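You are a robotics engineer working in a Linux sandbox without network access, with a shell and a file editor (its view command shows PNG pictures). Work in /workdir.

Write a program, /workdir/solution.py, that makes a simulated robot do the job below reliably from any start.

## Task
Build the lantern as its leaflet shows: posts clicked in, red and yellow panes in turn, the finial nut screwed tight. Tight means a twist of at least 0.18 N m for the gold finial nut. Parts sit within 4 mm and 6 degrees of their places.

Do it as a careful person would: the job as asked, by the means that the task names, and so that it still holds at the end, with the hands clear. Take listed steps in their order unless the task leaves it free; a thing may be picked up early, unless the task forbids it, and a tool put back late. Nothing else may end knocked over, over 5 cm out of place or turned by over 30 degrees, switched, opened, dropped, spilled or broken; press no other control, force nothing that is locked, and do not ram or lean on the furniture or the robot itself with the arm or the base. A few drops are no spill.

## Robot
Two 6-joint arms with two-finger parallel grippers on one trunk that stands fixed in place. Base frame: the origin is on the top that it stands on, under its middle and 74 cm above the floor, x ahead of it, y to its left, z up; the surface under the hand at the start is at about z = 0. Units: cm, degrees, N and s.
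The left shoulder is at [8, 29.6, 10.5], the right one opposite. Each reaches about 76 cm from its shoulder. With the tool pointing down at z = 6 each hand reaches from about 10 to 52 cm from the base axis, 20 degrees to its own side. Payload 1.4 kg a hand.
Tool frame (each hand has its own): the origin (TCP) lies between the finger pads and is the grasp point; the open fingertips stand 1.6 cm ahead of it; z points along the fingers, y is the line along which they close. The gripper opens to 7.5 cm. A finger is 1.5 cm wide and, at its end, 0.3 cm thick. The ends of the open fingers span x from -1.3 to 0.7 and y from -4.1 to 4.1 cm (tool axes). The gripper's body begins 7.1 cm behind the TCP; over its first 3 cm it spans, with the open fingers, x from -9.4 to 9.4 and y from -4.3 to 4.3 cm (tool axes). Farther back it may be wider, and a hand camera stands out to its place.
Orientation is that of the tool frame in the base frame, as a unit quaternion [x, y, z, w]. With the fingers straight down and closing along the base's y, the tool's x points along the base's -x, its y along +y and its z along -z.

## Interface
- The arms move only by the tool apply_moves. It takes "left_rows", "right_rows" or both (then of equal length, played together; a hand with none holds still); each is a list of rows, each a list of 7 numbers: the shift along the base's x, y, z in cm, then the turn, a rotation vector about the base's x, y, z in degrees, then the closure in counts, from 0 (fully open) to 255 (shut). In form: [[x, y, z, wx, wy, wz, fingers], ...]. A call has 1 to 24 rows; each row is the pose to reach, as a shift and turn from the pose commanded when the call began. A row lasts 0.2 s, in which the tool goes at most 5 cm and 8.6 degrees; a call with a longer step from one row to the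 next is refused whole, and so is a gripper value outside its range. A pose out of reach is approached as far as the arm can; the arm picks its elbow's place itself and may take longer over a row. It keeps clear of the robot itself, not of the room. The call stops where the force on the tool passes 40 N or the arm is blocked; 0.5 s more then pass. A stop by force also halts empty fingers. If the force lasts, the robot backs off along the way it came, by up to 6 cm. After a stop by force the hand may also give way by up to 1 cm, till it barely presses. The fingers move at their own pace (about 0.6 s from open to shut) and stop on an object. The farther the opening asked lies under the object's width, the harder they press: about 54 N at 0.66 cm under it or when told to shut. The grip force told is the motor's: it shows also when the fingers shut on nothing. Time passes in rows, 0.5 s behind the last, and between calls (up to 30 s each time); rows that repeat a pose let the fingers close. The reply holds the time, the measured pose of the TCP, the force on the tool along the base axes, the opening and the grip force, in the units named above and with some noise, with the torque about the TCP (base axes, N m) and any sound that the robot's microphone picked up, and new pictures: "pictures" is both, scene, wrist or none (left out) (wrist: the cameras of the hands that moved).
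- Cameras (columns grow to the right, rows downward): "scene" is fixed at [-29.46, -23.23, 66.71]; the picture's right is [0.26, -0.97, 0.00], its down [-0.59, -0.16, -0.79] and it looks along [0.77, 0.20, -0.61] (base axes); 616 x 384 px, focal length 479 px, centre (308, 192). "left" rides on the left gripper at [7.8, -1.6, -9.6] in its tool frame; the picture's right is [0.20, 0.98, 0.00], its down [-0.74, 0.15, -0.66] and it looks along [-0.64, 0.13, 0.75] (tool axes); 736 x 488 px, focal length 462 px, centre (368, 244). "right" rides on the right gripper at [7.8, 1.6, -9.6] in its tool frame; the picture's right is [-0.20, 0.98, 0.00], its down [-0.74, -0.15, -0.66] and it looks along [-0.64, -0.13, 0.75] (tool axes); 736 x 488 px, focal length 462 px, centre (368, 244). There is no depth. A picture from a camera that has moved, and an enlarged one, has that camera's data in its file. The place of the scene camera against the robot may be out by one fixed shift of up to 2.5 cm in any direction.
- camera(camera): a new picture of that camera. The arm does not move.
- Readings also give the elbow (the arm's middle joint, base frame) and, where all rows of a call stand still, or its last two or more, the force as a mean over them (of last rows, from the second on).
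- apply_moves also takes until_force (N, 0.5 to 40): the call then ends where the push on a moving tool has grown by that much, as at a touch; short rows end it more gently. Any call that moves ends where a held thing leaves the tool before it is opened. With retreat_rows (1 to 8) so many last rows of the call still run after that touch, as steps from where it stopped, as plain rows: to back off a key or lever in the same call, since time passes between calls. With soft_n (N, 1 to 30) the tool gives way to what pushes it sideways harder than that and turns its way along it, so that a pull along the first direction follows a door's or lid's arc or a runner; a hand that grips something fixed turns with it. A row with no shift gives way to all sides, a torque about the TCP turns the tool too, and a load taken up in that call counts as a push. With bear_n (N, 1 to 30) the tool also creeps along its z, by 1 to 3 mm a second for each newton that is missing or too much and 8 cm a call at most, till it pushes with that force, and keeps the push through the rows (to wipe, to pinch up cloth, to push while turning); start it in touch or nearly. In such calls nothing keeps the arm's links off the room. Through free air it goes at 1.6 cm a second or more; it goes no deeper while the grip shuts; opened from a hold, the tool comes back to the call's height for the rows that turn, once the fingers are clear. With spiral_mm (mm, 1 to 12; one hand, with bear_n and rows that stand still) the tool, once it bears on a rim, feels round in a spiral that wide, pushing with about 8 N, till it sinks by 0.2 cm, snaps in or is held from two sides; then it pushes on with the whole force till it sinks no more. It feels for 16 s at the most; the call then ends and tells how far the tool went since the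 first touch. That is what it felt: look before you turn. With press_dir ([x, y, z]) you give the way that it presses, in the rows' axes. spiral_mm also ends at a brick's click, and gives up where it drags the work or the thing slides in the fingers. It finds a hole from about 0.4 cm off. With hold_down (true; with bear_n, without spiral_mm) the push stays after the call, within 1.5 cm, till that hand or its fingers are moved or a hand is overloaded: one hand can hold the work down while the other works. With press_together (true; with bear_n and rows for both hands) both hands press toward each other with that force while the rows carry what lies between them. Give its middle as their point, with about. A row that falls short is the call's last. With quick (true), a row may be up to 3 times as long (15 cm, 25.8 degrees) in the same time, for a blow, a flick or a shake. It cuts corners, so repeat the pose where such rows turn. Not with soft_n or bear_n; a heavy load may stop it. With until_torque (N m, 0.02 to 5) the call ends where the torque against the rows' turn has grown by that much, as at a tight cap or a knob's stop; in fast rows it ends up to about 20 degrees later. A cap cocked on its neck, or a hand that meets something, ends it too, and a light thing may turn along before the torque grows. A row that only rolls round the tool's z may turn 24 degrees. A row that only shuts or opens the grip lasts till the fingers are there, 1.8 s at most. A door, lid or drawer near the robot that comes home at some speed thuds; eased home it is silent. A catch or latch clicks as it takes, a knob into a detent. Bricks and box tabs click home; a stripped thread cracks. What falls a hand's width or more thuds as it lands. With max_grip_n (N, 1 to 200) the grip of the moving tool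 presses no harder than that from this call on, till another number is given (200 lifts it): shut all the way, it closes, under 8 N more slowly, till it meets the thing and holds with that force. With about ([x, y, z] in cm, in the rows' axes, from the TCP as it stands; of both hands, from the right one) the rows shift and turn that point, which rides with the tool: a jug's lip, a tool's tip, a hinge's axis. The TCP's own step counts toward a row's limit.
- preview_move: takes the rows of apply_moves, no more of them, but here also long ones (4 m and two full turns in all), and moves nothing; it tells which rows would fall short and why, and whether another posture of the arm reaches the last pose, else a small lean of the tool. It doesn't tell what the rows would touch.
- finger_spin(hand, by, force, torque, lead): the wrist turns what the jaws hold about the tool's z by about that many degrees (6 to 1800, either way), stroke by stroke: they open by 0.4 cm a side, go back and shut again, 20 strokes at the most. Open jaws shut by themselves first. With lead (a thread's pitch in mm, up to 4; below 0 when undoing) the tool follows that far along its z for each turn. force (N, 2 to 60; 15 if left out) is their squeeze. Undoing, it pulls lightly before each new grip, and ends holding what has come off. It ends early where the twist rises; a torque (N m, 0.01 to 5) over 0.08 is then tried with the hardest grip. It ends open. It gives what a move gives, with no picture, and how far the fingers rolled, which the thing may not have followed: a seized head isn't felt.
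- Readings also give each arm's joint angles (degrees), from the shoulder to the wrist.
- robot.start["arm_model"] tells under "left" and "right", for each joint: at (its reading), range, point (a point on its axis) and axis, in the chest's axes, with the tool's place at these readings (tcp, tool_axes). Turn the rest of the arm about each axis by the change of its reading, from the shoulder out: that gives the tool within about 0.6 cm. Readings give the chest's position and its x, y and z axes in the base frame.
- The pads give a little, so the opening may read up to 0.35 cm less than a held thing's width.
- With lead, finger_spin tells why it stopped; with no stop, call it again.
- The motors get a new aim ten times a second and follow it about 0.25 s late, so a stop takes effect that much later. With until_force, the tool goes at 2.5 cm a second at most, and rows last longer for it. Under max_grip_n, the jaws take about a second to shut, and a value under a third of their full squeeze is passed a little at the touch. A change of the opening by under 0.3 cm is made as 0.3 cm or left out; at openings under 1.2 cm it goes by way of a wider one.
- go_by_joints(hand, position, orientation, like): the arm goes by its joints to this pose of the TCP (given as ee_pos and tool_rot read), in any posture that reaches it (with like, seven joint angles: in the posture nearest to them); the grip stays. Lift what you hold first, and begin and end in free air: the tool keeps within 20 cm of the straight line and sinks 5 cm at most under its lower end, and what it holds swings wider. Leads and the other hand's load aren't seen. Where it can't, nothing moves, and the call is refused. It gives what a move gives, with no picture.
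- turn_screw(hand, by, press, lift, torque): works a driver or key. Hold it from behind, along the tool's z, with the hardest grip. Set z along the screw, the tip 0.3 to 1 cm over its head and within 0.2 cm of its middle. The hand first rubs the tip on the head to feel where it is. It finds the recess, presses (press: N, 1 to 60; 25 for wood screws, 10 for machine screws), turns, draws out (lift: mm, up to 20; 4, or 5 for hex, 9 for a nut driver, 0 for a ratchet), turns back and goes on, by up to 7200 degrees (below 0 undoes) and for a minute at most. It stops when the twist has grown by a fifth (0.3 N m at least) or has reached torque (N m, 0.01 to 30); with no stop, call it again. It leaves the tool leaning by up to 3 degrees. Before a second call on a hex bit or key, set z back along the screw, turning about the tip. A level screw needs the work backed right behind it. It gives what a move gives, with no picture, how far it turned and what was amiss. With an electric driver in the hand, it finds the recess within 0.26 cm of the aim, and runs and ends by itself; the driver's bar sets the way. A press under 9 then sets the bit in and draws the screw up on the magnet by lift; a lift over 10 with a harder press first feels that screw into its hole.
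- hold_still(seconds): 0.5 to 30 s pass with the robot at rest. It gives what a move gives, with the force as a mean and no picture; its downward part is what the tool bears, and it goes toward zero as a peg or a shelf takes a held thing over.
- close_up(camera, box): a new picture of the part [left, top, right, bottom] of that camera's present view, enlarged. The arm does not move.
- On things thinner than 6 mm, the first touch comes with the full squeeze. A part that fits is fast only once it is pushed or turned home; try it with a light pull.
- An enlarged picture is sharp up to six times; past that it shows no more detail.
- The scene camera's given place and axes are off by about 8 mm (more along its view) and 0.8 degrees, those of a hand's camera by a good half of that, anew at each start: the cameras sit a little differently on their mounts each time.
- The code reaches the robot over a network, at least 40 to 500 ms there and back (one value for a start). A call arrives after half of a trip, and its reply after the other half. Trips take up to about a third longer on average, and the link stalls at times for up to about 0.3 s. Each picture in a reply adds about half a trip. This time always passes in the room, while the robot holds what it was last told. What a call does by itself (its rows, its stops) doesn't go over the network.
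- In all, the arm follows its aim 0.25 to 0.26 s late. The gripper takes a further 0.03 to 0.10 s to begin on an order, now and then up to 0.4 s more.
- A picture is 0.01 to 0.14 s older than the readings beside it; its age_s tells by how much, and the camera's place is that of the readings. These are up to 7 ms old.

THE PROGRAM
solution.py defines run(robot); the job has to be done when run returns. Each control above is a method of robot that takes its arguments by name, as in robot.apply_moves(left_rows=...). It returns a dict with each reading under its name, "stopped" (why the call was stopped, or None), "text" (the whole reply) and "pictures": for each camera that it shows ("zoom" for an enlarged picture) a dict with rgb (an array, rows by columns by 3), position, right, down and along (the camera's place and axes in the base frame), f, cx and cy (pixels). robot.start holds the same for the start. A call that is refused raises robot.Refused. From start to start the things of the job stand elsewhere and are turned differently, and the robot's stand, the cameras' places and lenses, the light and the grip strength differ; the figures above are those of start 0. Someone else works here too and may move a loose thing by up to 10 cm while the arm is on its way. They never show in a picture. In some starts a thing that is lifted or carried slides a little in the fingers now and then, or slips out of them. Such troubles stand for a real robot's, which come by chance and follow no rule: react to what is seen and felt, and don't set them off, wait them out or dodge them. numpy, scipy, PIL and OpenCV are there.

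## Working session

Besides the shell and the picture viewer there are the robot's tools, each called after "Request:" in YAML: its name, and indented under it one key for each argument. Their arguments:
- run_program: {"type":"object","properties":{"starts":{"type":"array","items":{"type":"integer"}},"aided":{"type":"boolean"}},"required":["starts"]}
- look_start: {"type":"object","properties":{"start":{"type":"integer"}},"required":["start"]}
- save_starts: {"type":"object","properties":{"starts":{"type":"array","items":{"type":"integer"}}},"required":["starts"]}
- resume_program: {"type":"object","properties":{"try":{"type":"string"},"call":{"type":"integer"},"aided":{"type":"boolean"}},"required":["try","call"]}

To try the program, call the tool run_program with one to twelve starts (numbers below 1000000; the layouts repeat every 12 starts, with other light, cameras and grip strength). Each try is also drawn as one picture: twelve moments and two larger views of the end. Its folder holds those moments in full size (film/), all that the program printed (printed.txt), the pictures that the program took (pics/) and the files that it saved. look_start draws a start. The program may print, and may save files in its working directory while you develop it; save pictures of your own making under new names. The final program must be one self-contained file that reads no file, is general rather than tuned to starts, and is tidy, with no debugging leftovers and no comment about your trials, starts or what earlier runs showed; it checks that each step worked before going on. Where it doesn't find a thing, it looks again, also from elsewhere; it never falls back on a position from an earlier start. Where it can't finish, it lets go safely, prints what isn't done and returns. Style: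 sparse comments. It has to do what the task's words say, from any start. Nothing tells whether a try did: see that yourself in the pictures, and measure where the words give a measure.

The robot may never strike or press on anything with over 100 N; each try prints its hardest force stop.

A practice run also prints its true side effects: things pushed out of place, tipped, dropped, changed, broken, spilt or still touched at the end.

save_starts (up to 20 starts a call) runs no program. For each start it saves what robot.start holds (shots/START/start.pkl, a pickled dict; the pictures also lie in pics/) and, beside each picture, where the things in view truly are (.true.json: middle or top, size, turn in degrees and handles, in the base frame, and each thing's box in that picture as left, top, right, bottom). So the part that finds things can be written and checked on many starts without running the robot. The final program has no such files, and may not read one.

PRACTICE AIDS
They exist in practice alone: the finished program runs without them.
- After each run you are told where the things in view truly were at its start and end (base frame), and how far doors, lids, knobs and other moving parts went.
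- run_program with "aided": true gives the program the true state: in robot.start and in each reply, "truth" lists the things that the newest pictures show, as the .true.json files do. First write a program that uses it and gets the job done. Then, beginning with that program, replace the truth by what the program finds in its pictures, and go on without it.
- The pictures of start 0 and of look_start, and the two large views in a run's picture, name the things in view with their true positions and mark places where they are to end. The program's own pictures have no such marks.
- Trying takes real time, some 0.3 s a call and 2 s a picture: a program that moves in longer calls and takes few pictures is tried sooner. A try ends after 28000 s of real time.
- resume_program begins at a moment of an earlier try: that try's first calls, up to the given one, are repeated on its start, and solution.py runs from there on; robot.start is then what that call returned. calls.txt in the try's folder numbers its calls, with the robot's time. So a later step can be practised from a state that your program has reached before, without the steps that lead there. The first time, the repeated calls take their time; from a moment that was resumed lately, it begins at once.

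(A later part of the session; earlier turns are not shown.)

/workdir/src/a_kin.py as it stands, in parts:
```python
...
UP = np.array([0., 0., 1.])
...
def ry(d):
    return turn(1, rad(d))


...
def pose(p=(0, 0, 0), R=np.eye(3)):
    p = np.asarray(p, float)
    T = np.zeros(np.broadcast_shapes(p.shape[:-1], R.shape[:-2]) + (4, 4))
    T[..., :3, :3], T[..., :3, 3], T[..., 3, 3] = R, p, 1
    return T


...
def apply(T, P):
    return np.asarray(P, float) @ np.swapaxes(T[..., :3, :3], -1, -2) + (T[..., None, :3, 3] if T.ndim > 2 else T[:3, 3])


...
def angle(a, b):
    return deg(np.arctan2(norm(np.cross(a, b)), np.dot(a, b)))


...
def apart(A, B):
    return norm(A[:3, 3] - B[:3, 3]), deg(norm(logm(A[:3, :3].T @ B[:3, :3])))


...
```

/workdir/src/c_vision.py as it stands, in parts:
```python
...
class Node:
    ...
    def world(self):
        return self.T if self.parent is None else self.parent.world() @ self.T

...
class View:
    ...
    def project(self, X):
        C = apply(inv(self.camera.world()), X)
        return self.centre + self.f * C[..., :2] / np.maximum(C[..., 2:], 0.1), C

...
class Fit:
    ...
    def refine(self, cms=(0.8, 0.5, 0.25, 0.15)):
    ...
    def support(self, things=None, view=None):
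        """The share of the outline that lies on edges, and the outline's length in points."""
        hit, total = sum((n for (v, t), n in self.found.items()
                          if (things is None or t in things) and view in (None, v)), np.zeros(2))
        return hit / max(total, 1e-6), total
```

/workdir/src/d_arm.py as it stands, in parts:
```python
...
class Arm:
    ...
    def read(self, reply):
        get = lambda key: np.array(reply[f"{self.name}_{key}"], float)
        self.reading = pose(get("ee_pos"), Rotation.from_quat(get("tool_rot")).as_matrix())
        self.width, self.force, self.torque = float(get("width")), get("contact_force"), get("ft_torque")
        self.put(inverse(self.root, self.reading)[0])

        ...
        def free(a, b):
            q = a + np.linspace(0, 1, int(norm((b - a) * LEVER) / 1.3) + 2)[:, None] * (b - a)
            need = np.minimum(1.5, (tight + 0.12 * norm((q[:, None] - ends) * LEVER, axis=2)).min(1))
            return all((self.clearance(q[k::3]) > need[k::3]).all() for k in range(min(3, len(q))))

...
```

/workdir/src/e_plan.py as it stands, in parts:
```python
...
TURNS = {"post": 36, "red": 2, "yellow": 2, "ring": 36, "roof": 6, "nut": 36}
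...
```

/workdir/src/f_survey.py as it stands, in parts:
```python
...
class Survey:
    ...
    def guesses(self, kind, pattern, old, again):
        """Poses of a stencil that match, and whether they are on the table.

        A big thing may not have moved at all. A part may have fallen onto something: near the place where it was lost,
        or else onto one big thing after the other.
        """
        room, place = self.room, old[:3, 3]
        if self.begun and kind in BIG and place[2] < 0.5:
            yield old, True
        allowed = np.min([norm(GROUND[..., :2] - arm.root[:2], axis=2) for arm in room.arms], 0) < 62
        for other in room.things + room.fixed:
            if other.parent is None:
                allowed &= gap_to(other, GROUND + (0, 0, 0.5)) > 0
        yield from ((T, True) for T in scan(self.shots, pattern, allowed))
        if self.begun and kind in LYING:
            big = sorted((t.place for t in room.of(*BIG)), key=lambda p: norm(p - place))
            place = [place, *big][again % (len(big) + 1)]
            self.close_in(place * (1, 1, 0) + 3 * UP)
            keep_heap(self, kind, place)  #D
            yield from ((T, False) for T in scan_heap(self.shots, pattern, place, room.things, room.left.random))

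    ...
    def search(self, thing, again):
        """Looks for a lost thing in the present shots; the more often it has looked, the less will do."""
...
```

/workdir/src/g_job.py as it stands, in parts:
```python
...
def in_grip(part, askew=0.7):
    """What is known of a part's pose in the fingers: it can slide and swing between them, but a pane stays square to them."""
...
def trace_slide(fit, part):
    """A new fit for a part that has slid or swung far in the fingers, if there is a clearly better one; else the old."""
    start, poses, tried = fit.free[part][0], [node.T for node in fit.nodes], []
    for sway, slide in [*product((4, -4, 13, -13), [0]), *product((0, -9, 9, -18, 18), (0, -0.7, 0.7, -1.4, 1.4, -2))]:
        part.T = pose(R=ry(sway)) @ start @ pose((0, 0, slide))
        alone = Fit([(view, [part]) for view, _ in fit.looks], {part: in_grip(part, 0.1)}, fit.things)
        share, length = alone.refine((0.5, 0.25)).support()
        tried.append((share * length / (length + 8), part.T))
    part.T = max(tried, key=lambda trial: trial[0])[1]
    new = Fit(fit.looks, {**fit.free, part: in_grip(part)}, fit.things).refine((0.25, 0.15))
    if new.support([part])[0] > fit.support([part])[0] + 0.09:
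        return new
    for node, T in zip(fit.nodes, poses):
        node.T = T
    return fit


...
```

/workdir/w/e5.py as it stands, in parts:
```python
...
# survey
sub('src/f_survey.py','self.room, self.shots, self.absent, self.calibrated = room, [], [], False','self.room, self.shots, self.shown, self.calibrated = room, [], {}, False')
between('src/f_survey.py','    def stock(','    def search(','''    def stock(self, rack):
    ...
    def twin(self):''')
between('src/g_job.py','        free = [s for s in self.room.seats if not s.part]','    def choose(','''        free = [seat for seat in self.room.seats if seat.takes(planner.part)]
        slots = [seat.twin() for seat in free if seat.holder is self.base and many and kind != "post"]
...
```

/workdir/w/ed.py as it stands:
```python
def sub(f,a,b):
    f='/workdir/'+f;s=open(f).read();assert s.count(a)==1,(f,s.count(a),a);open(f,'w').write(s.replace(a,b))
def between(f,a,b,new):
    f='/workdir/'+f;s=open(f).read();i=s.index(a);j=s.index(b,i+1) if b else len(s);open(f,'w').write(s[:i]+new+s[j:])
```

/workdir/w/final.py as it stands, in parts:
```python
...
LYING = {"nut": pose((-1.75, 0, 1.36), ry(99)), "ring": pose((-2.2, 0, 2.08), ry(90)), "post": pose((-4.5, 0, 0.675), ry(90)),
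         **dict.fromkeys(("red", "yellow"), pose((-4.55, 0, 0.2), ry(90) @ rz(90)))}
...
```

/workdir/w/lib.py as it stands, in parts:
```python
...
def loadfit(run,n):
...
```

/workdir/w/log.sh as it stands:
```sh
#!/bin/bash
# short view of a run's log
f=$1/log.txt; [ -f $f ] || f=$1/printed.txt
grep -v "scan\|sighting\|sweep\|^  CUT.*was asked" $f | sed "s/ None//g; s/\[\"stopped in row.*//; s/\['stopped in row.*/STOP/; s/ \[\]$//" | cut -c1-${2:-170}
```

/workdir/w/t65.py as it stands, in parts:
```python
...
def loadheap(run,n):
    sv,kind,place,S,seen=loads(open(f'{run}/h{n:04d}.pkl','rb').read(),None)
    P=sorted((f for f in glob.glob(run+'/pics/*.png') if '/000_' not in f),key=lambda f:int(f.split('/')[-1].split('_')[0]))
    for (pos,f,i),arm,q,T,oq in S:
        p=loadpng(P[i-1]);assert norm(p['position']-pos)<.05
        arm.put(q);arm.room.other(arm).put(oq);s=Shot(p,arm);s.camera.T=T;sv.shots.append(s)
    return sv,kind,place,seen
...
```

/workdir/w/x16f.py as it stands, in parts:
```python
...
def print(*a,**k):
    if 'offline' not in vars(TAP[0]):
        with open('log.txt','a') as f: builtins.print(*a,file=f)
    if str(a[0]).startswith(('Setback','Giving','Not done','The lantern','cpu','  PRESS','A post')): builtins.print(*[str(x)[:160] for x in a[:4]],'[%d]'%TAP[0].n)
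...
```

```bash
cd /workdir; python3 - <<'E'
import sys
sys.path.insert(0,'w')
from ed import *
sub('src/f_survey.py','''        if self.begun and kind in LYING:
''','''        if self.begun and kind in TURNS:
''')
E
cat > w/t90.py <<'E'
import sys,time
exec(open('w/t65.py').read().split("if __name__")[0])
for run,ns in (('runs/060_start0',(1152,1183,1215,1245)),('runs/060_start4',(1271,1303,1336,1367))):
    for n in ns:
        sv,kind,place,seen=loadheap(run,n);room=sv.room
        roof=[t for t in room.lost if t.kind=='roof'][0];sv.close_in=lambda p:None
        t=time.time();ok=sv.search(roof,0)
        print(run,n,ok,apply(roof.T,(0,0,1.9)).round(2),round(angle(roof.axis,UP),1),seen.get('roof'),round(time.time()-t,1),flush=True)
E
python3 w/t90.py
```

```text
  scan roof [39.  7.  0.] [0.32]
  scan roof [39. 10.  0.] [0.18]
  heap roof [38.11  6.95  0.94] [0.79]
runs/060_start0 1152 True [38.34  7.25  3.45] 10.5 ([37.7, 7.1, 3.3], -1.0, 10) 3.5
  scan roof [39.   7.5  0. ] [0.27]
  scan roof [42.  7.  0.] [0.14]
  scan roof [ 44.  -18.5   0. ] [0.05]
  heap roof [38.09  6.61  0.73] [0.8]
runs/060_start0 1183 True [38.39  7.09  3.48] 10.7 ([37.7, 7.1, 3.3], -1.0, 10) 3.5
  scan roof [38.5  7.   0. ] [0.37]
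  heap roof [38.07  6.9   0.72] [0.92]
runs/060_start0 1215 True [38.27  7.26  3.17] 10.6 ([37.7, 7.1, 3.3], -1.0, 10) 3.1
  scan roof [39.  7.  0.] [0.21]
  scan roof [41.   4.5  0. ] [0.26]
  scan roof [39. 10.  0.] [0.26]
  scan roof [ 43. -20.   0.] [0.03]
  heap roof [37.76  6.64  1.19] [0.8]
runs/060_start0 1245 True [38.35  7.    3.44] 10.8 ([37.7, 7.1, 3.3], -1.0, 10) 3.9
  scan roof [50.5  2.   0. ] [0.23]
  heap roof [49.49  2.33  0.47] [0.77]
runs/060_start4 1271 True [49.5   1.99  3.3 ] 11.4 ([49.3, 2.6, 3.4], -116.0, 11) 2.3
  scan roof [50.  2.  0.] [0.29]
  heap roof [49.1   2.29  0.49] [0.75]
  heap roof [49.08  2.41  0.8 ] [0.74]
  heap roof [49.17  2.3   0.61] [0.69]
  heap roof [48.89  2.26  0.71] [0.23]
  heap roof [48.71  3.07  0.97] [0.74]
runs/060_start4 1303 False [46.79 -3.66 24.24] 28.2 ([49.3, 2.6, 3.4], -116.0, 11) 3.2
  scan roof [50.5  2.   0. ] [0.31]
  heap roof [49.38  2.24  0.69] [0.82]
runs/060_start4 1336 True [49.45  2.06  3.28] 11.8 ([49.3, 2.6, 3.4], -116.0, 11) 2.3
  scan roof [50.   1.5  0. ] [0.37]
  heap roof [49.62  1.95 -0.06] [0.71]
  heap roof [49.26  1.92  0.14] [0.73]
  heap roof [49.27  2.09  0.07] [0.73]
  heap roof [48.96  2.23  0.42] [0.73]
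  heap roof [50.1   1.88 -0.35] [0.53]
runs/060_start4 1367 False [46.79 -3.66 24.24] 28.2 ([49.3, 2.6, 3.4], -116.0, 11) 2.7
```

```bash
cd /workdir; for s in 0 4; do grep "FOUND nut" runs/060_start$s/log.txt | awk '{print $1}' | sort | uniq -c; grep "^FOUND nut" runs/060_start$s/log.txt; done; grep -h "DROP\|FOUND\|SEATED\|Setback\|SHOVE\|^RED\|^YELLOW\|CUT" runs/060_start7/log.txt | cut -c1-140 | awk 'NR>8' | head -90
```

```text
      1 FOUND
     60 NOTFOUND
FOUND nut [34.3  7.1  1.6] tilt 100 head -111 ([33.0, 5.2, 1.3], -111.0, 101)
     60 NOTFOUND
Setback: test drop red
FOUND post rack [34.1 17.4  0. ] tilt 0 head 42 None
FOUND red [ 55.2 -19.2   0.5] tilt 88 head -153 ([55.2, -20.0, 0.9], 116.0, 89)
SHOVE red right [ 59.24 -14.81   1.63] [-3.85 -3.02  0.  ]
FOUND red [ 53.7 -20.4   0.2] tilt 90 head -149 ([53.9, -21.1, 0.2], 120.0, 90)
SHOVE red right [ 58.41 -18.48   1.53] [-7.15 -2.6   0.  ]
FOUND red [ 47.7 -20.6   0.2] tilt 90 head -176 ([47.8, -21.3, 0.2], 93.0, 90)
SHOVE red right [ 53.31 -21.94   1.79] [-5.89  0.74  0.  ]
FOUND red [ 43.6 -20.2  -0.1] tilt 90 head 175 ([43.9, -20.6, 0.2], 84.0, 90)
SHOVE red right [ 49.07 -22.17   1.77] [-4.89  2.01  0.  ]
FOUND red [ 41.4 -20.2   0.2] tilt 90 head 166 ([41.3, -20.8, 0.2], 75.0, 90)
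RED DETOUR [ 35.8 -25.9   0.5] 10.6 right lean 50.0 50.0
SHOVE red right [ 47.56 -19.34   1.85] [-3.21 -2.44  0.  ]
FOUND red [ 40.8 -20.4   0.2] tilt 90 head 169 ([40.8, -20.9, 0.2], 78.0, 90)
SHOVE red right [ 45.48 -17.48   1.84] [-2.08 -4.56  0.  ]
NOTFOUND nut [55.8 19.5  1.3] tilt 99 head -147 ([55.1, 17.6, 1.2], -73.0, 96)
FOUND red [ 40.  -21.1   0.2] tilt 90 head 170 ([40.1, -21.4, 0.2], 79.0, 90)
FOUND nut [55.7 19.4  1.4] tilt 99 head -147 ([55.1, 17.6, 1.2], -73.0, 96)
SHOVE red right [ 43.67 -17.3    1.8 ] [-1.44 -6.07  0.  ]
  CUT right 866 q [19. 36. 82. 57. -5. -7.] tcp [ 43.64 -18.67   1.57] cam [ 34.94 -20.47  10.83] elbow [22.49, -24.4, 31.89] F [-0.9  1.3  
FOUND red [ 39.8 -21.2   0.2] tilt 90 head 171 ([40.0, -21.6, 0.2], 80.0, 90)
RED  [ 34.8 -16.    1.1] 12.4 right lean 10.0 10.0
SHOVE red right [ 45.84 -21.16   1.83] [-4.95  0.14  0.  ]
FOUND red [ 39.2 -21.1   0.2] tilt 90 head 172 ([39.2, -21.6, 0.2], 80.0, 90)
SHOVE red right [ 43.1  -20.18   1.76] [3.7  1.29 0.  ]
FOUND nut [56.1 19.5  1.5] tilt 96 head -148 ([55.1, 17.6, 1.2], -73.0, 96)
FOUND red [ 39.  -21.2   0.2] tilt 90 head 172 ([39.2, -21.6, 0.2], 80.0, 90)
SHOVE red right [ 45.04 -18.87   1.8 ] [-3.92 -1.32  0.  ]
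FOUND red [ 38.3 -21.3   0.2] tilt 90 head 174 ([38.2, -21.9, 0.2], 82.0, 90)
RED  [34.5 -5.   1. ] 10.5 left lean 35.0 35.0
SHOVE red right [ 32.04 -21.     1.77] [5.56 1.22 0.  ]
  CUT right 1078 q [  8. -10. 143.  30.   3. 107.] tcp [ 32.12 -20.92   1.7 ] cam [ 32.18 -14.48  12.79] elbow [3.4, -30.3, 36.51] F [ 0.8 -
FOUND red [ 38.  -21.6  -0. ] tilt 89 head 174 ([38.2, -21.9, 0.2], 82.0, 90)
RED  [ 25.  -10.5   1.1] 11.0 right lean 20.0 20.0
SHOVE red right [ 31.17 -22.03   1.44] [ 4.88 -0.53  0.  ]
  CUT right 1157 q [  4. -16. 151.   9.  19.   6.] tcp [ 31.2  -21.93   1.58] cam [ 19.14 -24.12   5.37] elbow [0.69, -30.3, 35.89] F [-7.6 
FOUND red [ 38.1 -21.5   0.2] tilt 90 head 174 ([38.2, -21.9, 0.2], 82.0, 90)
RED  [ 34.4 -15.8   1. ] 13.3 right lean 35.0 35.0
SHOVE red right [ 31.56 -20.55   1.66] [4.29 0.57 0.  ]
  CUT right 1231 q [  4. -16. 153.  17.  10.  92.] tcp [ 31.39 -20.49   1.63] cam [ 27.95 -15.01  12.7 ] elbow [0.79, -30.39, 35.88] F [ 2. 
FOUND nut [56.  19.5  1.3] tilt 95 head -148 ([55.1, 17.6, 1.2], -73.0, 96)
FOUND red [ 38.2 -21.6   0.2] tilt 90 head 174 ([38.2, -21.9, 0.2], 82.0, 90)
SHOVE red right [ 32.01 -22.1    1.83] [3.88 1.69 0.  ]
  CUT right 1275 q [  7.   1. 130.  44.   1. 103.] tcp [ 32.63 -21.65   1.61] cam [ 34.41 -14.44  12.07] elbow [8.29, -29.7, 36.9] F [ 2.7 -
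FOUND red [ 38.2 -21.5   0.2] tilt 90 head 174 ([38.3, -21.9, 0.2], 82.0, 90)
RED  [34.5 -5.   1. ] 12.8 left lean 15.0 15.0
SHOVE red right [ 42.02 -20.53   1.83] [3.87 1.23 0.  ]
FOUND red [ 38.7 -21.2   0.2] tilt 90 head 174 ([38.8, -21.7, 0.2], 82.0, 90)
RED  [ 25.1 -10.3   1.1] 11.5 right lean 20.0 20.0
Setback: the red does not sit right
RED  [ 25.  -10.5   1.1] 8.7 right lean 18.0 15.0
SHOVE red right [ 31.91 -21.66   1.44] [ 3.83 -0.52  0.  ]
  CUT right 1482 q [  2.  -9. 144.  15.  29. -20.] tcp [ 31.86 -21.63   1.56] cam [ 21.36 -28.29   4.67] elbow [3.9, -30.11, 36.61] F [ 1.3 
FOUND red [ 38.6 -21.4   0.2] tilt 90 head 174 ([38.8, -21.7, 0.2], 82.0, 90)
SHOVE red right [ 31.73 -22.32   1.42] [ 3.87 -0.08  0.  ]
  CUT right 1516 q [ -1. -12. 149.   9.  27.   4.] tcp [ 31.67 -22.17   1.55] cam [ 19.8  -24.9    5.58] elbow [2.7, -29.89, 36.41] F [ 1.1 
FOUND red [ 38.6 -21.3   0.2] tilt 90 head 174 ([38.8, -21.7, 0.2], 82.0, 90)
RED  [ 34.2 -16.    1. ] 14.7 right lean 20.0 20.0
RED  [34.7 -5.2  1. ] 13.8 left lean 15.0 15.0
RED  [ 25.  -10.1   1.1] 13.5 right lean 15.0 15.0
RED  [ 34.2 -16.    1. ] 13.5 right lean 20.0 20.0
SHOVE red right [ 31.78 -22.73   1.38] [3.85 0.3  0.  ]
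  CUT right 1705 q [  2. -15. 151.  10.  30. -31.] tcp [ 31.73 -22.57   1.55] cam [ 21.71 -30.41   3.15] elbow [1.11, -30.09, 36.0] F [ 0.3 
NOTFOUND nut [55.8 19.5  1.3] tilt 95 head -149 ([55.1, 17.6, 1.2], -73.0, 96)
FOUND red [ 38.5 -21.7   0.2] tilt 90 head 173 ([38.8, -21.7, 0.2], 82.0, 90)
FOUND nut [55.8 19.4  1.4] tilt 99 head -148 ([55.1, 17.6, 1.2], -73.0, 96)
SHOVE red right [ 44.46 -22.86   1.82] [-3.57  1.41  0.  ]
FOUND red [ 38.  -21.6   0.2] tilt 90 head 175 ([38.3, -21.8, 0.2], 83.0, 90)
SHOVE red right [ 31.78 -21.29   1.81] [4.21 1.57 0.  ]
  CUT right 1802 q [  6.  -5. 137.  38.   4.  99.] tcp [ 31.81 -21.16   1.67] cam [ 32.18 -14.52  12.64] elbow [5.89, -29.99, 36.8] F [ 2.2 
FOUND red [ 38.3 -21.3   0.2] tilt 90 head 175 ([38.3, -21.8, 0.2], 83.0, 90)
SHOVE red right [ 31.96 -21.61   1.81] [ 4.01 -0.03  0.  ]
  CUT right 1835 q [  5.  -3. 135.  38.   4.  94.] tcp [ 32.08 -21.52   1.64] cam [ 31.92 -14.66  12.48] elbow [6.37, -30.01, 36.88] F [ 1.3
FOUND red [ 37.9 -21.4   0.2] tilt 90 head 174 ([38.3, -21.8, 0.2], 83.0, 90)
RED  [34.6 -5.3  1. ] 15.0 right lean 15.0 15.0
RED  [ 25.  -10.2   1. ] 12.9 left lean 16.0 15.0
SHOVE red right [ 31.27 -20.67   1.35] [ 4.51 -0.87  0.  ]
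  CUT right 1953 q [  3. -16. 155.   1.  26.   1.] tcp [ 31.27 -20.61   1.57] cam [ 19.28 -24.51   3.91] elbow [0.58, -30.29, 35.8] F [ 2.3 
NOTFOUND post rack [33.8 17.3  0.1] tilt 0 head 21 None
FOUND red [ 38.3 -21.4   0.2] tilt 90 head 175 ([38.3, -21.8, 0.2], 83.0, 90)
FOUND post rack [34.  17.5 -0. ] tilt 0 head 166 None
RED  [34.7 -5.1  1. ] 14.9 right lean 30.0 30.0
SHOVE red right [ 43.9  -24.17   1.85] [-2.59 10.16  0.  ]
FOUND red [ 37.9 -19.8   0.2] tilt 90 head -163 ([37.9, -20.2, 0.2], 106.0, 90)
RED DETOUR [ 16. -14.   0.] -7.1 right lean 5.0 5.0
RED DETOUR [ 41.1 -36.9   0.5] 2.5 right lean 30.0 60.0
RED  [ 34.  -15.9   1. ] 10.9 right lean 20.0 20.0
YELLOW  [ 27.7 -15.5   1. ] 10.1 right lean 20.0 20.0
YELLOW  [28.4 -4.7  1. ] 8.9 right lean 10.0 10.0
DROP yellow [ 43.9 -10.6  15.5]
```

```bash
cd /workdir; grep -h "DROP\|FOUND\|SEATED\|Setback\|SHOVE\|^RED\|^YELLOW\|CUT\|CHECKP" runs/060_start11/log.txt | cut -c1-130 | sed -n '/DROP red/,/no yellow is/p' | awk '/^CHECKPOINT/{c=$2;next}{print c, $0}' | head -70
```

```text
 DROP red [50.7  0.1 25.8]
 Setback: test drop red
 FOUND red [46.6 -9.   2.1] tilt 112 head -58 ([47.2, -9.3, 2.0], 34.0, 111)
480 SHOVE red right [ 43.01 -10.67   3.79] [3.97 1.67 0.  ]
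480 FOUND red [47.4 -8.7  1.5] tilt 90 head -70 ([48.2, -9.2, 1.5], 19.0, 90)
523 SHOVE red right [ 47.89 -14.94   3.01] [-0.97  6.26  0.  ]
523 FOUND red [47.1 -8.   1.3] tilt 90 head -66 ([47.8, -8.3, 1.5], 24.0, 90)
565 SHOVE red right [ 49.42 -13.21   3.66] [-1.07  6.41  0.  ]
565 FOUND red [47.  -7.   1.6] tilt 96 head -62 ([47.8, -7.6, 1.7], 25.0, 95)
607 RED DETOUR [12. -6.  0.] -28.6 right lean 35.0 20.0
629 RED DETOUR [52.6 10.2  0.5] -10.0 right lean 25.0 65.0
629   CUT right 639 q [ 39.  -3. 141.  43.  25.  79.] tcp [14.76 -9.15  2.75] cam [13.56 -6.45 14.05] elbow [6.4, -29.69, 36.9] F [-0.
629 Setback: the hand was stopped at the red
629 FOUND red [11.7 -6.   1.6] tilt 105 head -44 ([12.5, -6.2, 1.4], 46.0, 104)
674 SHOVE red right [15.35 -4.49  2.71] [-3.52 -2.45  0.  ]
674 FOUND red [ 9.1 -7.1  0.2] tilt 90 head -64 ([10.0, -7.0, 0.2], 25.0, 90)
708 RED DETOUR [12. -6.  0.] -20.2 left lean 5.0 5.0
732 RED DETOUR [52.6 10.6  0.5] -9.9 right lean 25.0 65.0
732   CUT right 742 q [ 40.  -2. 141.  42.  26.  82.] tcp [14.72 -8.79  2.81] cam [13.7  -6.07 14.13] elbow [6.61, -29.49, 36.9] F [-1
732 Setback: the hand was stopped at the red
732 FOUND red [11.6 -5.2  1.5] tilt 101 head -44 ([12.5, -5.4, 1.4], 44.0, 100)
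777 SHOVE red left [16.77 -3.94  2.29] [-6.   -4.29  0.  ]
777 FOUND red [ 7.9 -6.2  1.6] tilt 104 head -88 ([8.9, -6.2, 1.3], 1.0, 103)
818 SHOVE red left [ 5.13 -9.16  2.29] [4.62 2.26 0.  ]
818 FOUND red [10.4 -4.8  1.7] tilt 103 head -57 ([11.3, -5.0, 1.5], 31.0, 103)
863 RED DETOUR [12. -6.  0.] -11.7 right lean 19.0 5.0
885 RED DETOUR [52.8 10.1  0.5] -11.3 right lean 30.0 60.0
885 Setback: the red does not go in
1134 RED DETOUR [ 12. -14.   0.] -30.2 left lean 10.0 10.0
1134   CUT left 1154 q [-85.  43.  66.  64.  -9.  68.] tcp [ 12.29 -13.83   2.37] cam [20.04 -7.8  10.6 ] elbow [7.6, 10.18, 30.0] F [0
1156 RED DETOUR [12. -6.  0.] -12.6 right lean 10.0 10.0
1156 Setback: the red is not seen where it was
1156 FOUND nut [ 18.5 -10.6   1.4] tilt 99 head 175 ([17.3, -10.4, 1.2], 98.0, 96)
1156 FOUND red [  4.9 -13.    0.2] tilt 90 head 31 ([5.4, -12.8, 0.2], 120.0, 90)
1185 RED DETOUR [52.7 10.2  0.5] -10.5 right lean 20.0 70.0
1230 RED  [30.7 -2.4  1.1] 10.2 left lean 35.0 35.0
1301 RED DETOUR [52.6 10.3  0.5] 4.3 left lean 44.0 45.0
1340 RED  [41.3 -4.8  1. ] 10.7 left lean 30.0 30.0
1381 YELLOW  [29.3 -8.4  1.1] 8.9 left lean 45.0 45.0
1436 YELLOW  [ 39.8 -10.9   1.1] 7.9 right lean 50.0 50.0
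1473 YELLOW  [36.6 -0.5  1. ] 3.5 right lean 45.0 45.0
1473 DROP yellow [50.7  2.2 18.3]
1473 Setback: test drop yellow
1473 FOUND yellow [46.4 -6.5  1.2] tilt 90 head -78 ([47.3, -7.1, 1.4], 11.0, 90)
1518 SHOVE yellow left [ 50.46 -10.53   3.35] [-5.58 12.7   0.  ]
1518 FOUND yellow [43.8 -1.6  0.2] tilt 90 head -66 ([44.6, -1.8, 0.6], 24.0, 90)
1552 SHOVE yellow left [43.93  2.75  1.83] [ 0.08 12.77  0.  ]
1552 FOUND yellow [44.4 10.   0.2] tilt 90 head -60 ([45.1, 9.4, 0.2], 29.0, 90)
1585 YELLOW DETOUR [22. 22.  0.] -16.1 left lean 0.0 0.0
1585   CUT left 1607 q [-32.  34.  40.  77.   2.  35.] tcp [46.47  9.01 21.19] cam [38.48 17.2  26.95] elbow [20.31, 21.0, 32.31] F [ 1
1585 Setback: the yellow slipped out of the fingers
1585 FOUND yellow [47.5  8.7  1.7] tilt 80 head -58 ([48.2, 8.2, 1.7], 34.0, 79)
1643 YELLOW DETOUR [12. -6.  0.] -13.4 left lean 17.0 0.0
1670 YELLOW DETOUR [52.5 10.3  0.4] -7.2 right lean 25.0 65.0
1670 Setback: the red does not go in
1670   CUT right 1882 q [ 27.  -6.  99.  78. -27. -47.] tcp [ 31.64 -28.42  20.94] cam [ 25.12 -31.2   30.22] elbow [5.22, -30.41, 36.6
1670 Setback: the yellow slipped out of the fingers
1670 NOTFOUND yellow [ 31.1 -32.3  19.8] tilt 97 head 71 ([31.7, -48.5, -73.8], 14.0, 90)
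1670 NOTFOUND yellow [ 31.1 -32.3  19.8] tilt 97 head 71 ([31.7, -48.5, -73.8], 14.0, 90)
1670 NOTFOUND yellow [ 31.1 -32.3  19.8] tilt 97 head 71 ([31.7, -48.5, -73.8], 14.0, 90)
1670 NOTFOUND yellow [ 31.1 -32.3  19.8] tilt 97 head 71 ([31.7, -48.5, -73.8], 14.0, 90)
1670 NOTFOUND yellow [ 31.1 -32.3  19.8] tilt 97 head 71 ([31.7, -48.5, -73.8], 14.0, 90)
2045 Setback: no yellow is to be seen
```

```bash
cd /workdir; w/log.sh runs/060_start11 200 | sed -n '/CHECKPOINT 885/,/CHECKPOINT 1134/p' | cut -c1-215 | head -48;  w/log.sh runs/060_start11 200 | sed -n '/CHECKPOINT 1585/,/no yellow is/p' | cut -c1-215 | grep -v "review\|touch" | head -50
```

```text
CHECKPOINT 885 t=1785
RED DETOUR [52.8 10.1  0.5] -11.3 right lean 30.0 60.0
  [889] fix red: 0.71:84 all 0.71:84 palm(3.3,0.1) red(1.1,2.6)
  [892] fix red: 0.70:121 all 0.70:121 palm(3.5,0.1) red(0.6,0.1)
  [896] touch [-0.05 -0.03  0.39] right lag [0.9 0.1 0.9] F [ 2.6  1.5 -0.3] tq [0.01 0.02 0.01] w 6.84
  [897] touch [0.01 0.01 0.33] right lag [1.  0.1 1.8] F [0.6 0.5 1.6] tq [-0.06 -0.02 -0.02] w 6.84
  [898] touch [-0.04  0.    0.21] right lag [0.6 0.2 2.2] F [ 0.2 -0.3  1.9] tq [0.02 0.   0.01] w 6.84
  [899] touch [0.   0.02 0.19] right lag [0.7 0.3 3.4] F [-1.4 -2.4  4.1] tq [-0.15  0.08  0.05] w 6.84
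  [900] touch [-0.04  0.02  0.17] right lag [0.3 0.5 4.7] F [ 2.4 -6.2  8.9] tq [-0.32  0.15  0.18] w 6.84
  [901] closed right lag [-2.6 -0.4  4.5] F [-0.1 -2.   4.1] tq [-0.17  0.02  0.04] w 5.06
  watch 572 14.5 [[25. 15. 23.]] [-38.   8.  85.  61.  14.  -1.]
  slid [0.31 0.42] [ 1.7 11.3]
  [909] fix pane rack: 0.00:0/0.48:45 all 0.82:190 | 0.91:232/0.39:78 all 0.84:466 palm(2.8,0.4) palm(3.9,0.5) red(0.4,1.0) pane rack(0.6,0.0)
  [916] fix pane rack: 0.00:0/0.00:0 all 1.00:194 | 0.94:171/0.63:78 all 0.87:328 | 0.92:198/0.62:119 all 0.84:436 palm(0.3,0.4) palm(0.6,0.3) red(2.7,1.8) pane rack(0.2,0.3)
  miss [0.34 2.76] ([-0.5, 0.7, -0.1], [53.2, 9.4, 7.3], -174.0, 1)
  [921] fix pane rack: 0.00:0/0.00:0 all 1.00:208 | 0.89:170/0.61:78 all 0.85:344 | 0.86:198/0.65:117 all 0.84:460 palm(1.8,0.1) palm(0.7,0.1) red(0.4,1.5) pane rack(0.5,0.1)
  miss [0.31 0.39] ([-0.5, 0.8, -0.1], [53.4, 9.2, 6.8], -178.0, 1)
  [926] fix pane rack: 0.00:0/0.00:0 all 1.00:193 | 0.92:160/0.62:80 all 0.85:321 | 0.91:191/0.63:118 all 0.85:428 palm(0.8,0.1) palm(0.2,0.1) red(0.5,1.6) pane rack(0.1,0.0)
  miss [0.34 0.39] ([-0.6, 0.7, -0.1], [53.4, 9.6, 7.3], -177.0, 1)
  [940] creep 0.7 at [0.02 0.08 1.39] right lag [1.7 0.5 5.9] F [2.7 0.4 3.8] tq [-0.06  0.12 -0.05] w 5.04
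  [946] fix pane rack: 0.00:0/0.00:0 all 1.00:204 | 0.85:154/0.49:66 all 0.79:290 | 0.85:191/0.61:102 all 0.82:407 palm(0.8,0.1) palm(0.2,0.1) red(2.2,2.2) pane rack(0.1,0.1)
  miss [0.37 1.81] ([-0.5, 0.8, -0.1], [53.1, 9.3, 6.6], -178.0, 2)
  [958] creep 0.7 at [0.   0.09 1.38] right lag [ 2.4 -0.3  1.8] F [ 1.4 -0.3  2.6] tq [-0.09  0.02  0.  ] w 5.04
  [964] fix pane rack: 0.00:0/0.00:0 all 1.00:207 | 0.88:155/0.64:68 all 0.85:287 | 0.86:183/0.73:100 all 0.85:381 palm(0.1,0.0) palm(0.2,0.1) red(0.4,1.3) pane rack(0.1,0.0)
  miss [0.21 0.42] ([-0.4, 0.7, -0.1], [53.1, 9.5, 6.8], -178.0, 1)
  [972] creep 0.7 at [0.13 0.09 1.36] right lag [1.8 0.4 3. ] F [1.  0.2 2.1] tq [-0.08  0.05 -0.08] w 5.02
  [978] fix pane rack: 0.00:0/0.00:0 all 1.00:204 | 0.90:154/0.64:68 all 0.86:293 | 0.90:183/0.65:111 all 0.84:398 palm(0.6,0.0) palm(0.2,0.0) red(0.7,1.4) pane rack(0.3,0.0)
  miss [0.1  0.56] ([-0.4, 0.7, -0.1], [53.1, 9.5, 6.9], -177.0, 1)
  [989] creep 0.7 at [-0.06  0.15  1.24] right lag [0.7 0.1 4.4] F [-3.3 -3.   3.9] tq [-0.14  0.05 -0.06] w 5.02
  [994] fix pane rack: 0.00:0/0.00:0 all 1.00:204 | 0.93:150/0.57:80 all 0.83:299 | 0.92:181/0.68:119 all 0.86:403 palm(1.1,0.1) palm(0.4,0.0) red(2.2,1.9) pane rack(0.4,0.0)
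  miss [0.12 1.28] ([-0.4, 0.7, -0.1], [53.1, 9.5, 7.0], -178.0, 2)
  [1005] creep 0.7 at [ 0.03 -0.03  1.62] right lag [ 2.4 -0.5  5. ] F [2.7 1.2 6. ] tq [-1.08  0.32 -0.19] w 5.02
  [1011] fix pane rack: 0.00:0/0.00:0 all 1.00:216 | 0.88:153/0.50:55 all 0.83:272 | 0.89:182/0.66:118 all 0.84:429 palm(1.6,0.1) palm(0.5,0.1) red(0.1,1.0) pane rack(0.6,0.1)
  miss [0.25 0.22] ([-0.4, 0.7, -0.0], [53.3, 9.3, 6.8], -178.0, 1)
  [1022] creep 0.7 at [ 0.05 -0.02  1.56] right lag [ 2.4 -0.1  4.3] F [3.4 0.6 6.3] tq [-1.    0.27 -0.15] w 5.02
  [1028] fix pane rack: 0.00:0/0.00:0 all 1.00:210 | 0.89:154/0.68:70 all 0.86:290 | 0.89:183/0.72:104 all 0.86:383 palm(1.1,0.1) palm(0.2,0.0) red(0.1,1.0) pane rack(0.1,0.1)
  miss [0.07 0.21] ([-0.4, 0.7, -0.0], [53.2, 9.5, 7.0], -177.0, 0)
  [1040] creep 0.7 at [ 0.13 -0.09  1.5 ] right lag [ 1.7 -0.8  7.1] F [-2.4 -2.9  9.1] tq [-1.33  0.38 -0.2 ] w 5.02
  [1045] fix pane rack: 0.00:0/0.00:0 all 1.00:210 | 0.89:154/0.69:69 all 0.85:288 | 0.91:178/0.73:104 all 0.87:379 palm(0.2,0.1) palm(0.2,0.0) red(0.3,1.0) pane rack(0.1,0.0)
  miss [0.06 0.2 ] ([-0.4, 0.7, -0.1], [53.2, 9.5, 6.9], -178.0, 0)
  [1051] creep 0.7 at [0.04 0.02 1.44] right lag [0.8 0.4 6.5] F [ 1.4 -2.3  8.8] tq [-1.47  0.43 -0.06] w 5.02
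  [1057] fix pane rack: 0.00:0/0.00:0 all 0.99:141 | 0.90:150/0.67:68 all 0.86:281 | 0.88:175/0.69:102 all 0.85:369 palm(1.8,0.2) palm(0.4,0.1) red(0.2,0.9) pane rack(0.5,0.2)
  miss [0.24 0.39] ([-0.3, 0.7, -0.1], [53.0, 9.5, 6.8], -177.0, 1)
  [1070] creep 0.7 at [0.04 0.04 1.34] right lag [1.2 0.6 5.5] F [-1.7 -1.2  7.5] tq [-0.95  0.3  -0.15] w 5.02
  [1076] fix pane rack: 0.00:0/0.00:0 all 1.00:187 | 0.90:152/0.68:69 all 0.86:286 | 0.90:180/0.70:104 all 0.86:379 palm(0.7,0.0) palm(0.1,0.1) red(0.1,0.9) pane rack(0.2,0.0)
  miss [0.17 0.3 ] ([-0.3, 0.7, -0.0], [53.2, 9.5, 6.8], -177.0, 0)
  [1084] creep 0.7 at [-0.03  0.01  1.51] right lag [ 1.8 -0.4  2.4] F [-0.3  0.8  3.8] tq [-0.45  0.11 -0.04] w 5.02
  [1090] fix pane rack: 0.00:0/0.00:0 all 1.00:210 | 0.87:151/0.56:69 all 0.81:283 | 0.88:182/0.55:92 all 0.82:366 palm(0.9,0.1) palm(0.3,0.1) red(0.1,1.0) pane rack(0.4,0.1)
CHECKPOINT 1585 t=2840
YELLOW DETOUR [22. 22.  0.] -16.1 left lean 0.0 0.0
  [1588] glance yellow: 0.97:39 all 0.97:39 palm(2.6,0.1) yellow(2.4,0.2)
  [1590] fix yellow: 0.99:98 all 0.99:98 palm(3.8,0.1) yellow(2.7,0.1)
  [1593] fix yellow: 0.91:146 all 0.91:146 palm(0.9,0.3) yellow(0.7,0.1)
  [1605] closed left lag [-3.6 -0.1  2.5] F [-6.5  3.   2.2] tq [-0.11 -0.14 -0.09] w 5.02
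  CUT left 1607 q [-32.  34.  40.  77.   2.  35.] tcp [46.47  9.01 21.19] cam [38.48 17.2  26.95] elbow [20.31, 21.0, 32.31] F [ 1.  -1.4 -0.4] ["left joints allow a turn about the tool's z of: [80.0,
Setback: the yellow slipped out of the fingers
  seat yellow [61.11  9.88  0.4 ] 0.0
  seat yellow [60.73  2.39  0.4 ] 0.0
  seat yellow [60.34 -5.1   0.39] 0.0
  seat yellow [52.53 10.32  0.45] 0.0
  seat yellow [52.14  2.83  0.44] 0.0
  seat yellow [51.75 -4.66  0.43] 0.01606241097519972
  seat yellow [34.74  0.34  1.01] 0.04154384942514597
  print [104.87 125.  ] [74.41 98.  ]
  print [ 75.31 101.  ] [104.13 125.  ]
  print [100. 110.] [  0. 125.]
  print [  0. 125.] [100. 105.]
  print [  0. 100.] [ 98.4 125. ]
  print [100.57 125.  ] [  0. 100.]
  print [ 76.82 121.  ] [ 0. 75.]
  print [ 0. 75.] [ 78.27 123.  ]
  print [ 40.58 122.  ] [ 25.38 100.  ]
  print [ 22.76 100.  ] [ 43.16 125.  ]
  print [151.89 200.  ] [130.57 200.  ]
  print [131.5 200. ] [150.56 199.  ]
  heap yellow [47.62  8.75  1.17] [0.81 0.7 ]
FOUND yellow [47.5  8.7  1.7] tilt 80 head -58 ([48.2, 8.2, 1.7], 34.0, 79)
CHECKPOINT 1643 t=2975
YELLOW DETOUR [12. -6.  0.] -13.4 left lean 17.0 0.0
  [1646] glance yellow: 1.00:37 all 1.00:37 palm(3.7,0.1) yellow(2.3,0.3)
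  [1648] fix yellow: 0.99:83 all 0.99:83 palm(4.3,0.5) yellow(2.4,0.2)
  [1651] fix yellow: 0.99:111 all 0.99:111 palm(1.1,0.1) yellow(1.1,0.4)
  [1664] closed left lag [ 0.8 -1.2 -0.9] F [-4.9  2.8  0.4] tq [-0.02 -0.01  0.05] w 5.04
  [1668] lower -0.1 at [-0.08  0.22  0.69] left lag [-0.9  3.4 10.8] F [-0.3  3.3 19. ] tq [-0.06 -0.06 -0.02] w 5.04
CHECKPOINT 1670 t=3028
YELLOW DETOUR [52.5 10.3  0.4] -7.2 right lean 25.0 65.0
  [1675] glance yellow: 0.78:22 all 0.78:22 palm(2.7,0.2) yellow(2.7,0.6)
  [1677] fix yellow: 0.84:69 all 0.84:69 palm(8.7,0.3) yellow(3.4,2.0)
  [1680] fix yellow: 0.71:104 all 0.71:104 palm(0.8,0.0) yellow(0.6,0.0)
  [1689] closed right lag [-0.7 -3.1 -0.7] F [-0.1 -0.4  0.5] tq [-0.04 -0.02 -0.01] w 5.0
  watch 553 14.4 [[23. 14. 24.]] [-33.   1.  87.  70.  25. -31.]
  [1696] fix pane rack: 0.00:0/0.83:96 all 0.83:96 | 0.93:115/0.39:53 all 0.76:169 palm(3.1,0.6) palm(2.6,0.7) yellow(11.0,9.6) pane rack(0.1,0.1)
  [1703] fix pane rack: 0.00:0/0.79:95 all 0.79:95 | 0.95:75/0.48:49 all 0.76:124 | 0.96:152/0.48:106 all 0.77:258 palm(0.8,0.1) palm(0.4,0.2) yellow(0.3,0.3) pane rack(0.3,0.0)
  miss [0.39 0.38] ([-0.8, 0.8, -0.1], [53.3, 9.6, 6.6], -176.0, 1)
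  [1713] creep 0.7 at [ 0.08 -0.05  1.75] right lag [ 0.2 -0.3  3.9] F [-2.2 -1.2  1.9] tq [-0.04  0.06 -0.01] w 4.95
  [1719] fix pane rack: 0.00:0/0.72:98 all 0.72:98 | 0.97:97/0.45:53 all 0.79:151 | 1.00:188/0.44:109 all 0.79:298 palm(0.9,0.0) palm(0.4,0.1) yellow(2.0,3.0) pane rack(0.3,0.0)
  miss [0.22 2.96] ([-0.9, 1.1, -0.0], [53.5, 9.2, 7.0], -170.0, 3)
  [1724] fix pane rack: 0.00:0/0.72:95 all 0.72:95 | 0.95:78/0.53:48 all 0.79:126 | 0.98:149/0.45:111 all 0.75:260 palm(1.0,0.1) palm(0.5,0.1) yellow(0.5,0.2) pane rack(0.2,0.0)
```

```bash
cd /workdir; cat > w/t91.py <<'E'
import sys
sys.path.insert(0,'w')
exec(open('w/lib.py').read())
run=sys.argv[1];tiles=[]
for n in map(int,sys.argv[2:]):
    fit,_=loadfit(run,n);fit.refine([0.5,0.25,0.15])
    held=[t for t in fit.looks[0][1] if t.parent is not None and t.parent.kind=='palm'][0]
    print(n,held.T.round(2)[:3].tolist(),[np.round(fit.support([held],v),2) for v,_ in fit.looks])
    row=[]
    for v,_ in (fit.looks[0],fit.looks[-1]):
        im=np.uint8(255*(np.clip(v.rgb,0,255)/255)**.7).copy()
        for P in (np.array([(-2.53,s,0),(2.53,s,0),(2.53,s,9.1),(-2.53,s,9.1)]) for s in (-.195,.195)):
            cv2.polylines(im,[np.round(v.project(apply(held.world(),P))[0]).astype(np.int32)],True,(0,255,0),1)
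        row.append(cv2.resize(im,(736,488)))
    tiles.append(np.hstack(row))
Image.fromarray(np.vstack(tiles)).save('/tmp/m.png')
E
python3 w/t91.py runs/060_start11 964 1703
```

```text
964 [[-0.01, -0.3, -0.95, 6.17], [-1.0, 0.02, -0.0, -0.11], [0.02, 0.95, -0.3, 3.26]] [array([0., 0.]), array([ 0.64, 68.56]), array([  0.73, 100.47])]
1703 [[-0.0, -0.27, -0.96, 7.72], [-1.0, 0.0, 0.0, -0.0], [0.0, 0.96, -0.27, 3.63]] [array([ 0.79, 95.52]), array([ 0.48, 49.52]), array([  0.48, 106.13])]
```

View /tmp/m.png

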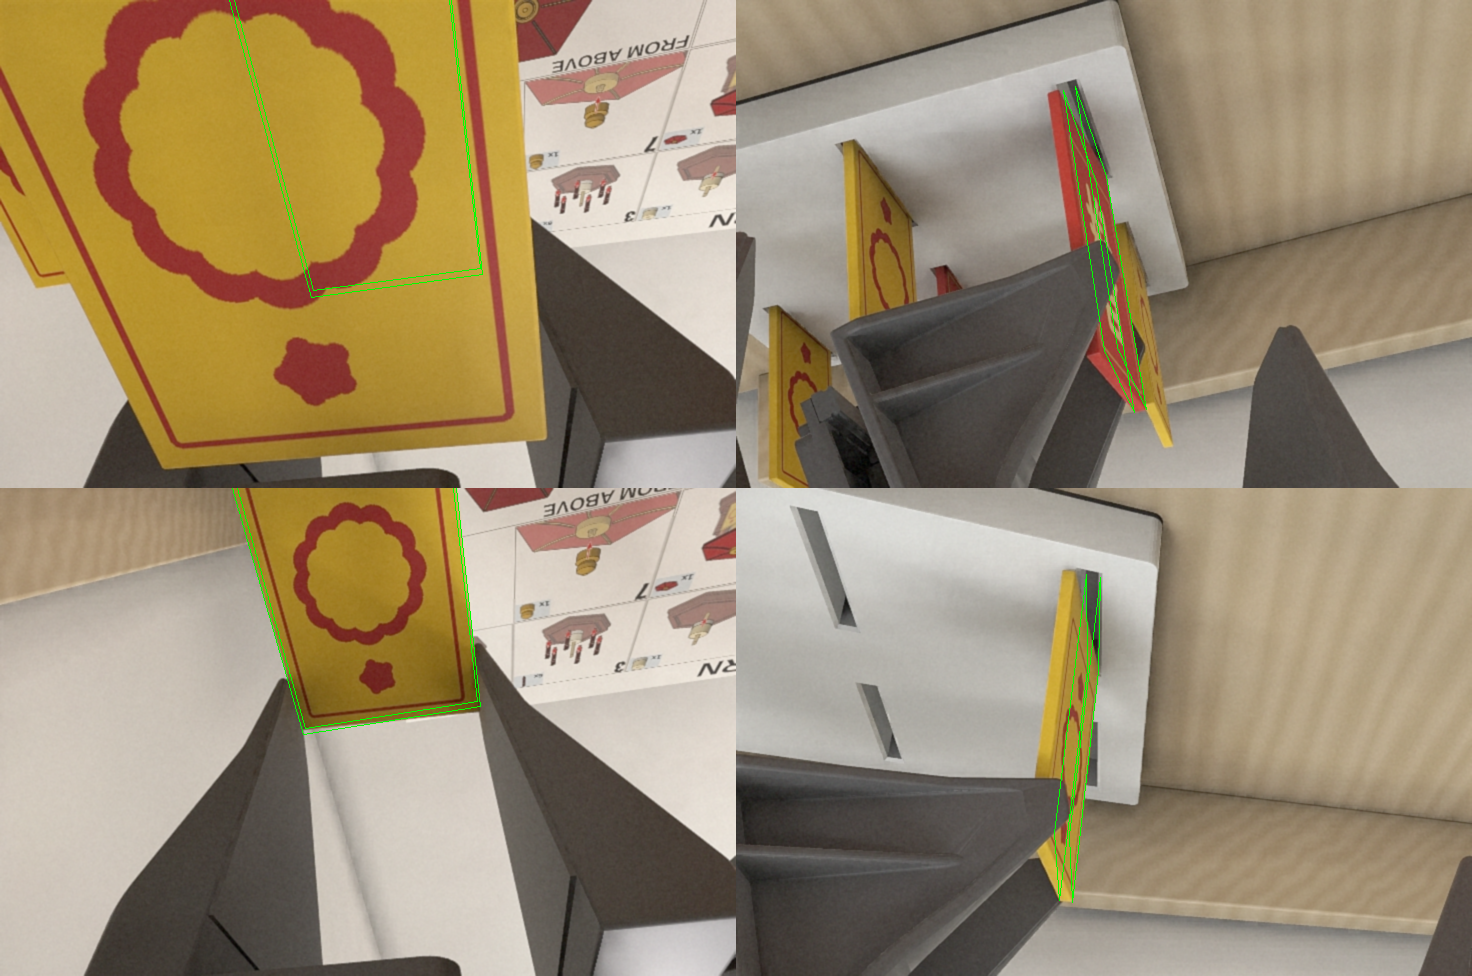

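```bash
cd /workdir; python3 - <<'E'
import sys
sys.path.insert(0,'w')
from ed import *
sub('src/g_job.py','''    for sway, slide in [*product((4, -4, 13, -13), [0]), *product((0, -9, 9, -18, 18), (0, -0.7, 0.7, -1.4, 1.4, -2))]:
        part.T = pose(R=ry(sway)) @ start @ pose((0, 0, slide))
''','''    for sway, slide, deeper in [*product((4, -4, 13, -13), [0], [0]), *product((0, -9, 9), [0], (-0.5, 0.5)),
                                *product((0, -9, 9, -18, 18), (0, -0.7, 0.7, -1.4, 1.4, -2), [0])]:
        part.T = pose((0, 0, deeper), ry(sway)) @ start @ pose((0, 0, slide))
''')
E
cat > w/t92.py <<'E'
import sys
sys.path.insert(0,'w')
exec(open('w/lib.py').read())
run=sys.argv[1];tiles=[]
for n in map(int,sys.argv[2:]):
    fit,_=loadfit(run,n)
    held=[t for t in fit.looks[0][1] if t.parent is not None and t.parent.kind=='palm'][0];fit.free[held]=in_grip(held)
    fit.refine([0.5,0.25,0.15]);a=fit.support([held])[0];T=held.T
    fit=trace_slide(fit,held)
    print(n,round(a,2),round(fit.support([held])[0],2),(held.T-T)[:3,3].round(2),np.round(apart(T,held.T),2))
    row=[]
    for v,_ in (fit.looks[-1],):
        im=np.uint8(255*(np.clip(v.rgb,0,255)/255)**.7).copy()
        for P in (np.array([(-2.53,s,0),(2.53,s,0),(2.53,s,9.1),(-2.53,s,9.1)]) for s in (-.195,.195)):
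            cv2.polylines(im,[np.round(v.project(apply(held.world(),P))[0]).astype(np.int32)],True,(0,255,0),1)
        tiles.append(cv2.resize(im,(736,488))[:,220:520])
Image.fromarray(np.hstack(tiles)).save('/tmp/m.png')
E
python3 w/t92.py runs/060_start11 909 916 964 1696 1703 1719
```

```text
909 0.31 0.47 [ 0.43  0.   -1.03] [1.12 7.73]
916 0.62 0.62 [0. 0. 0.] [0. 0.]
964 0.7 0.7 [0. 0. 0.] [0. 0.]
1696 0.63 0.63 [0. 0. 0.] [0. 0.]
1703 0.6 0.6 [0. 0. 0.] [0. 0.]
1719 0.54 0.54 [0. 0. 0.] [0. 0.]
```

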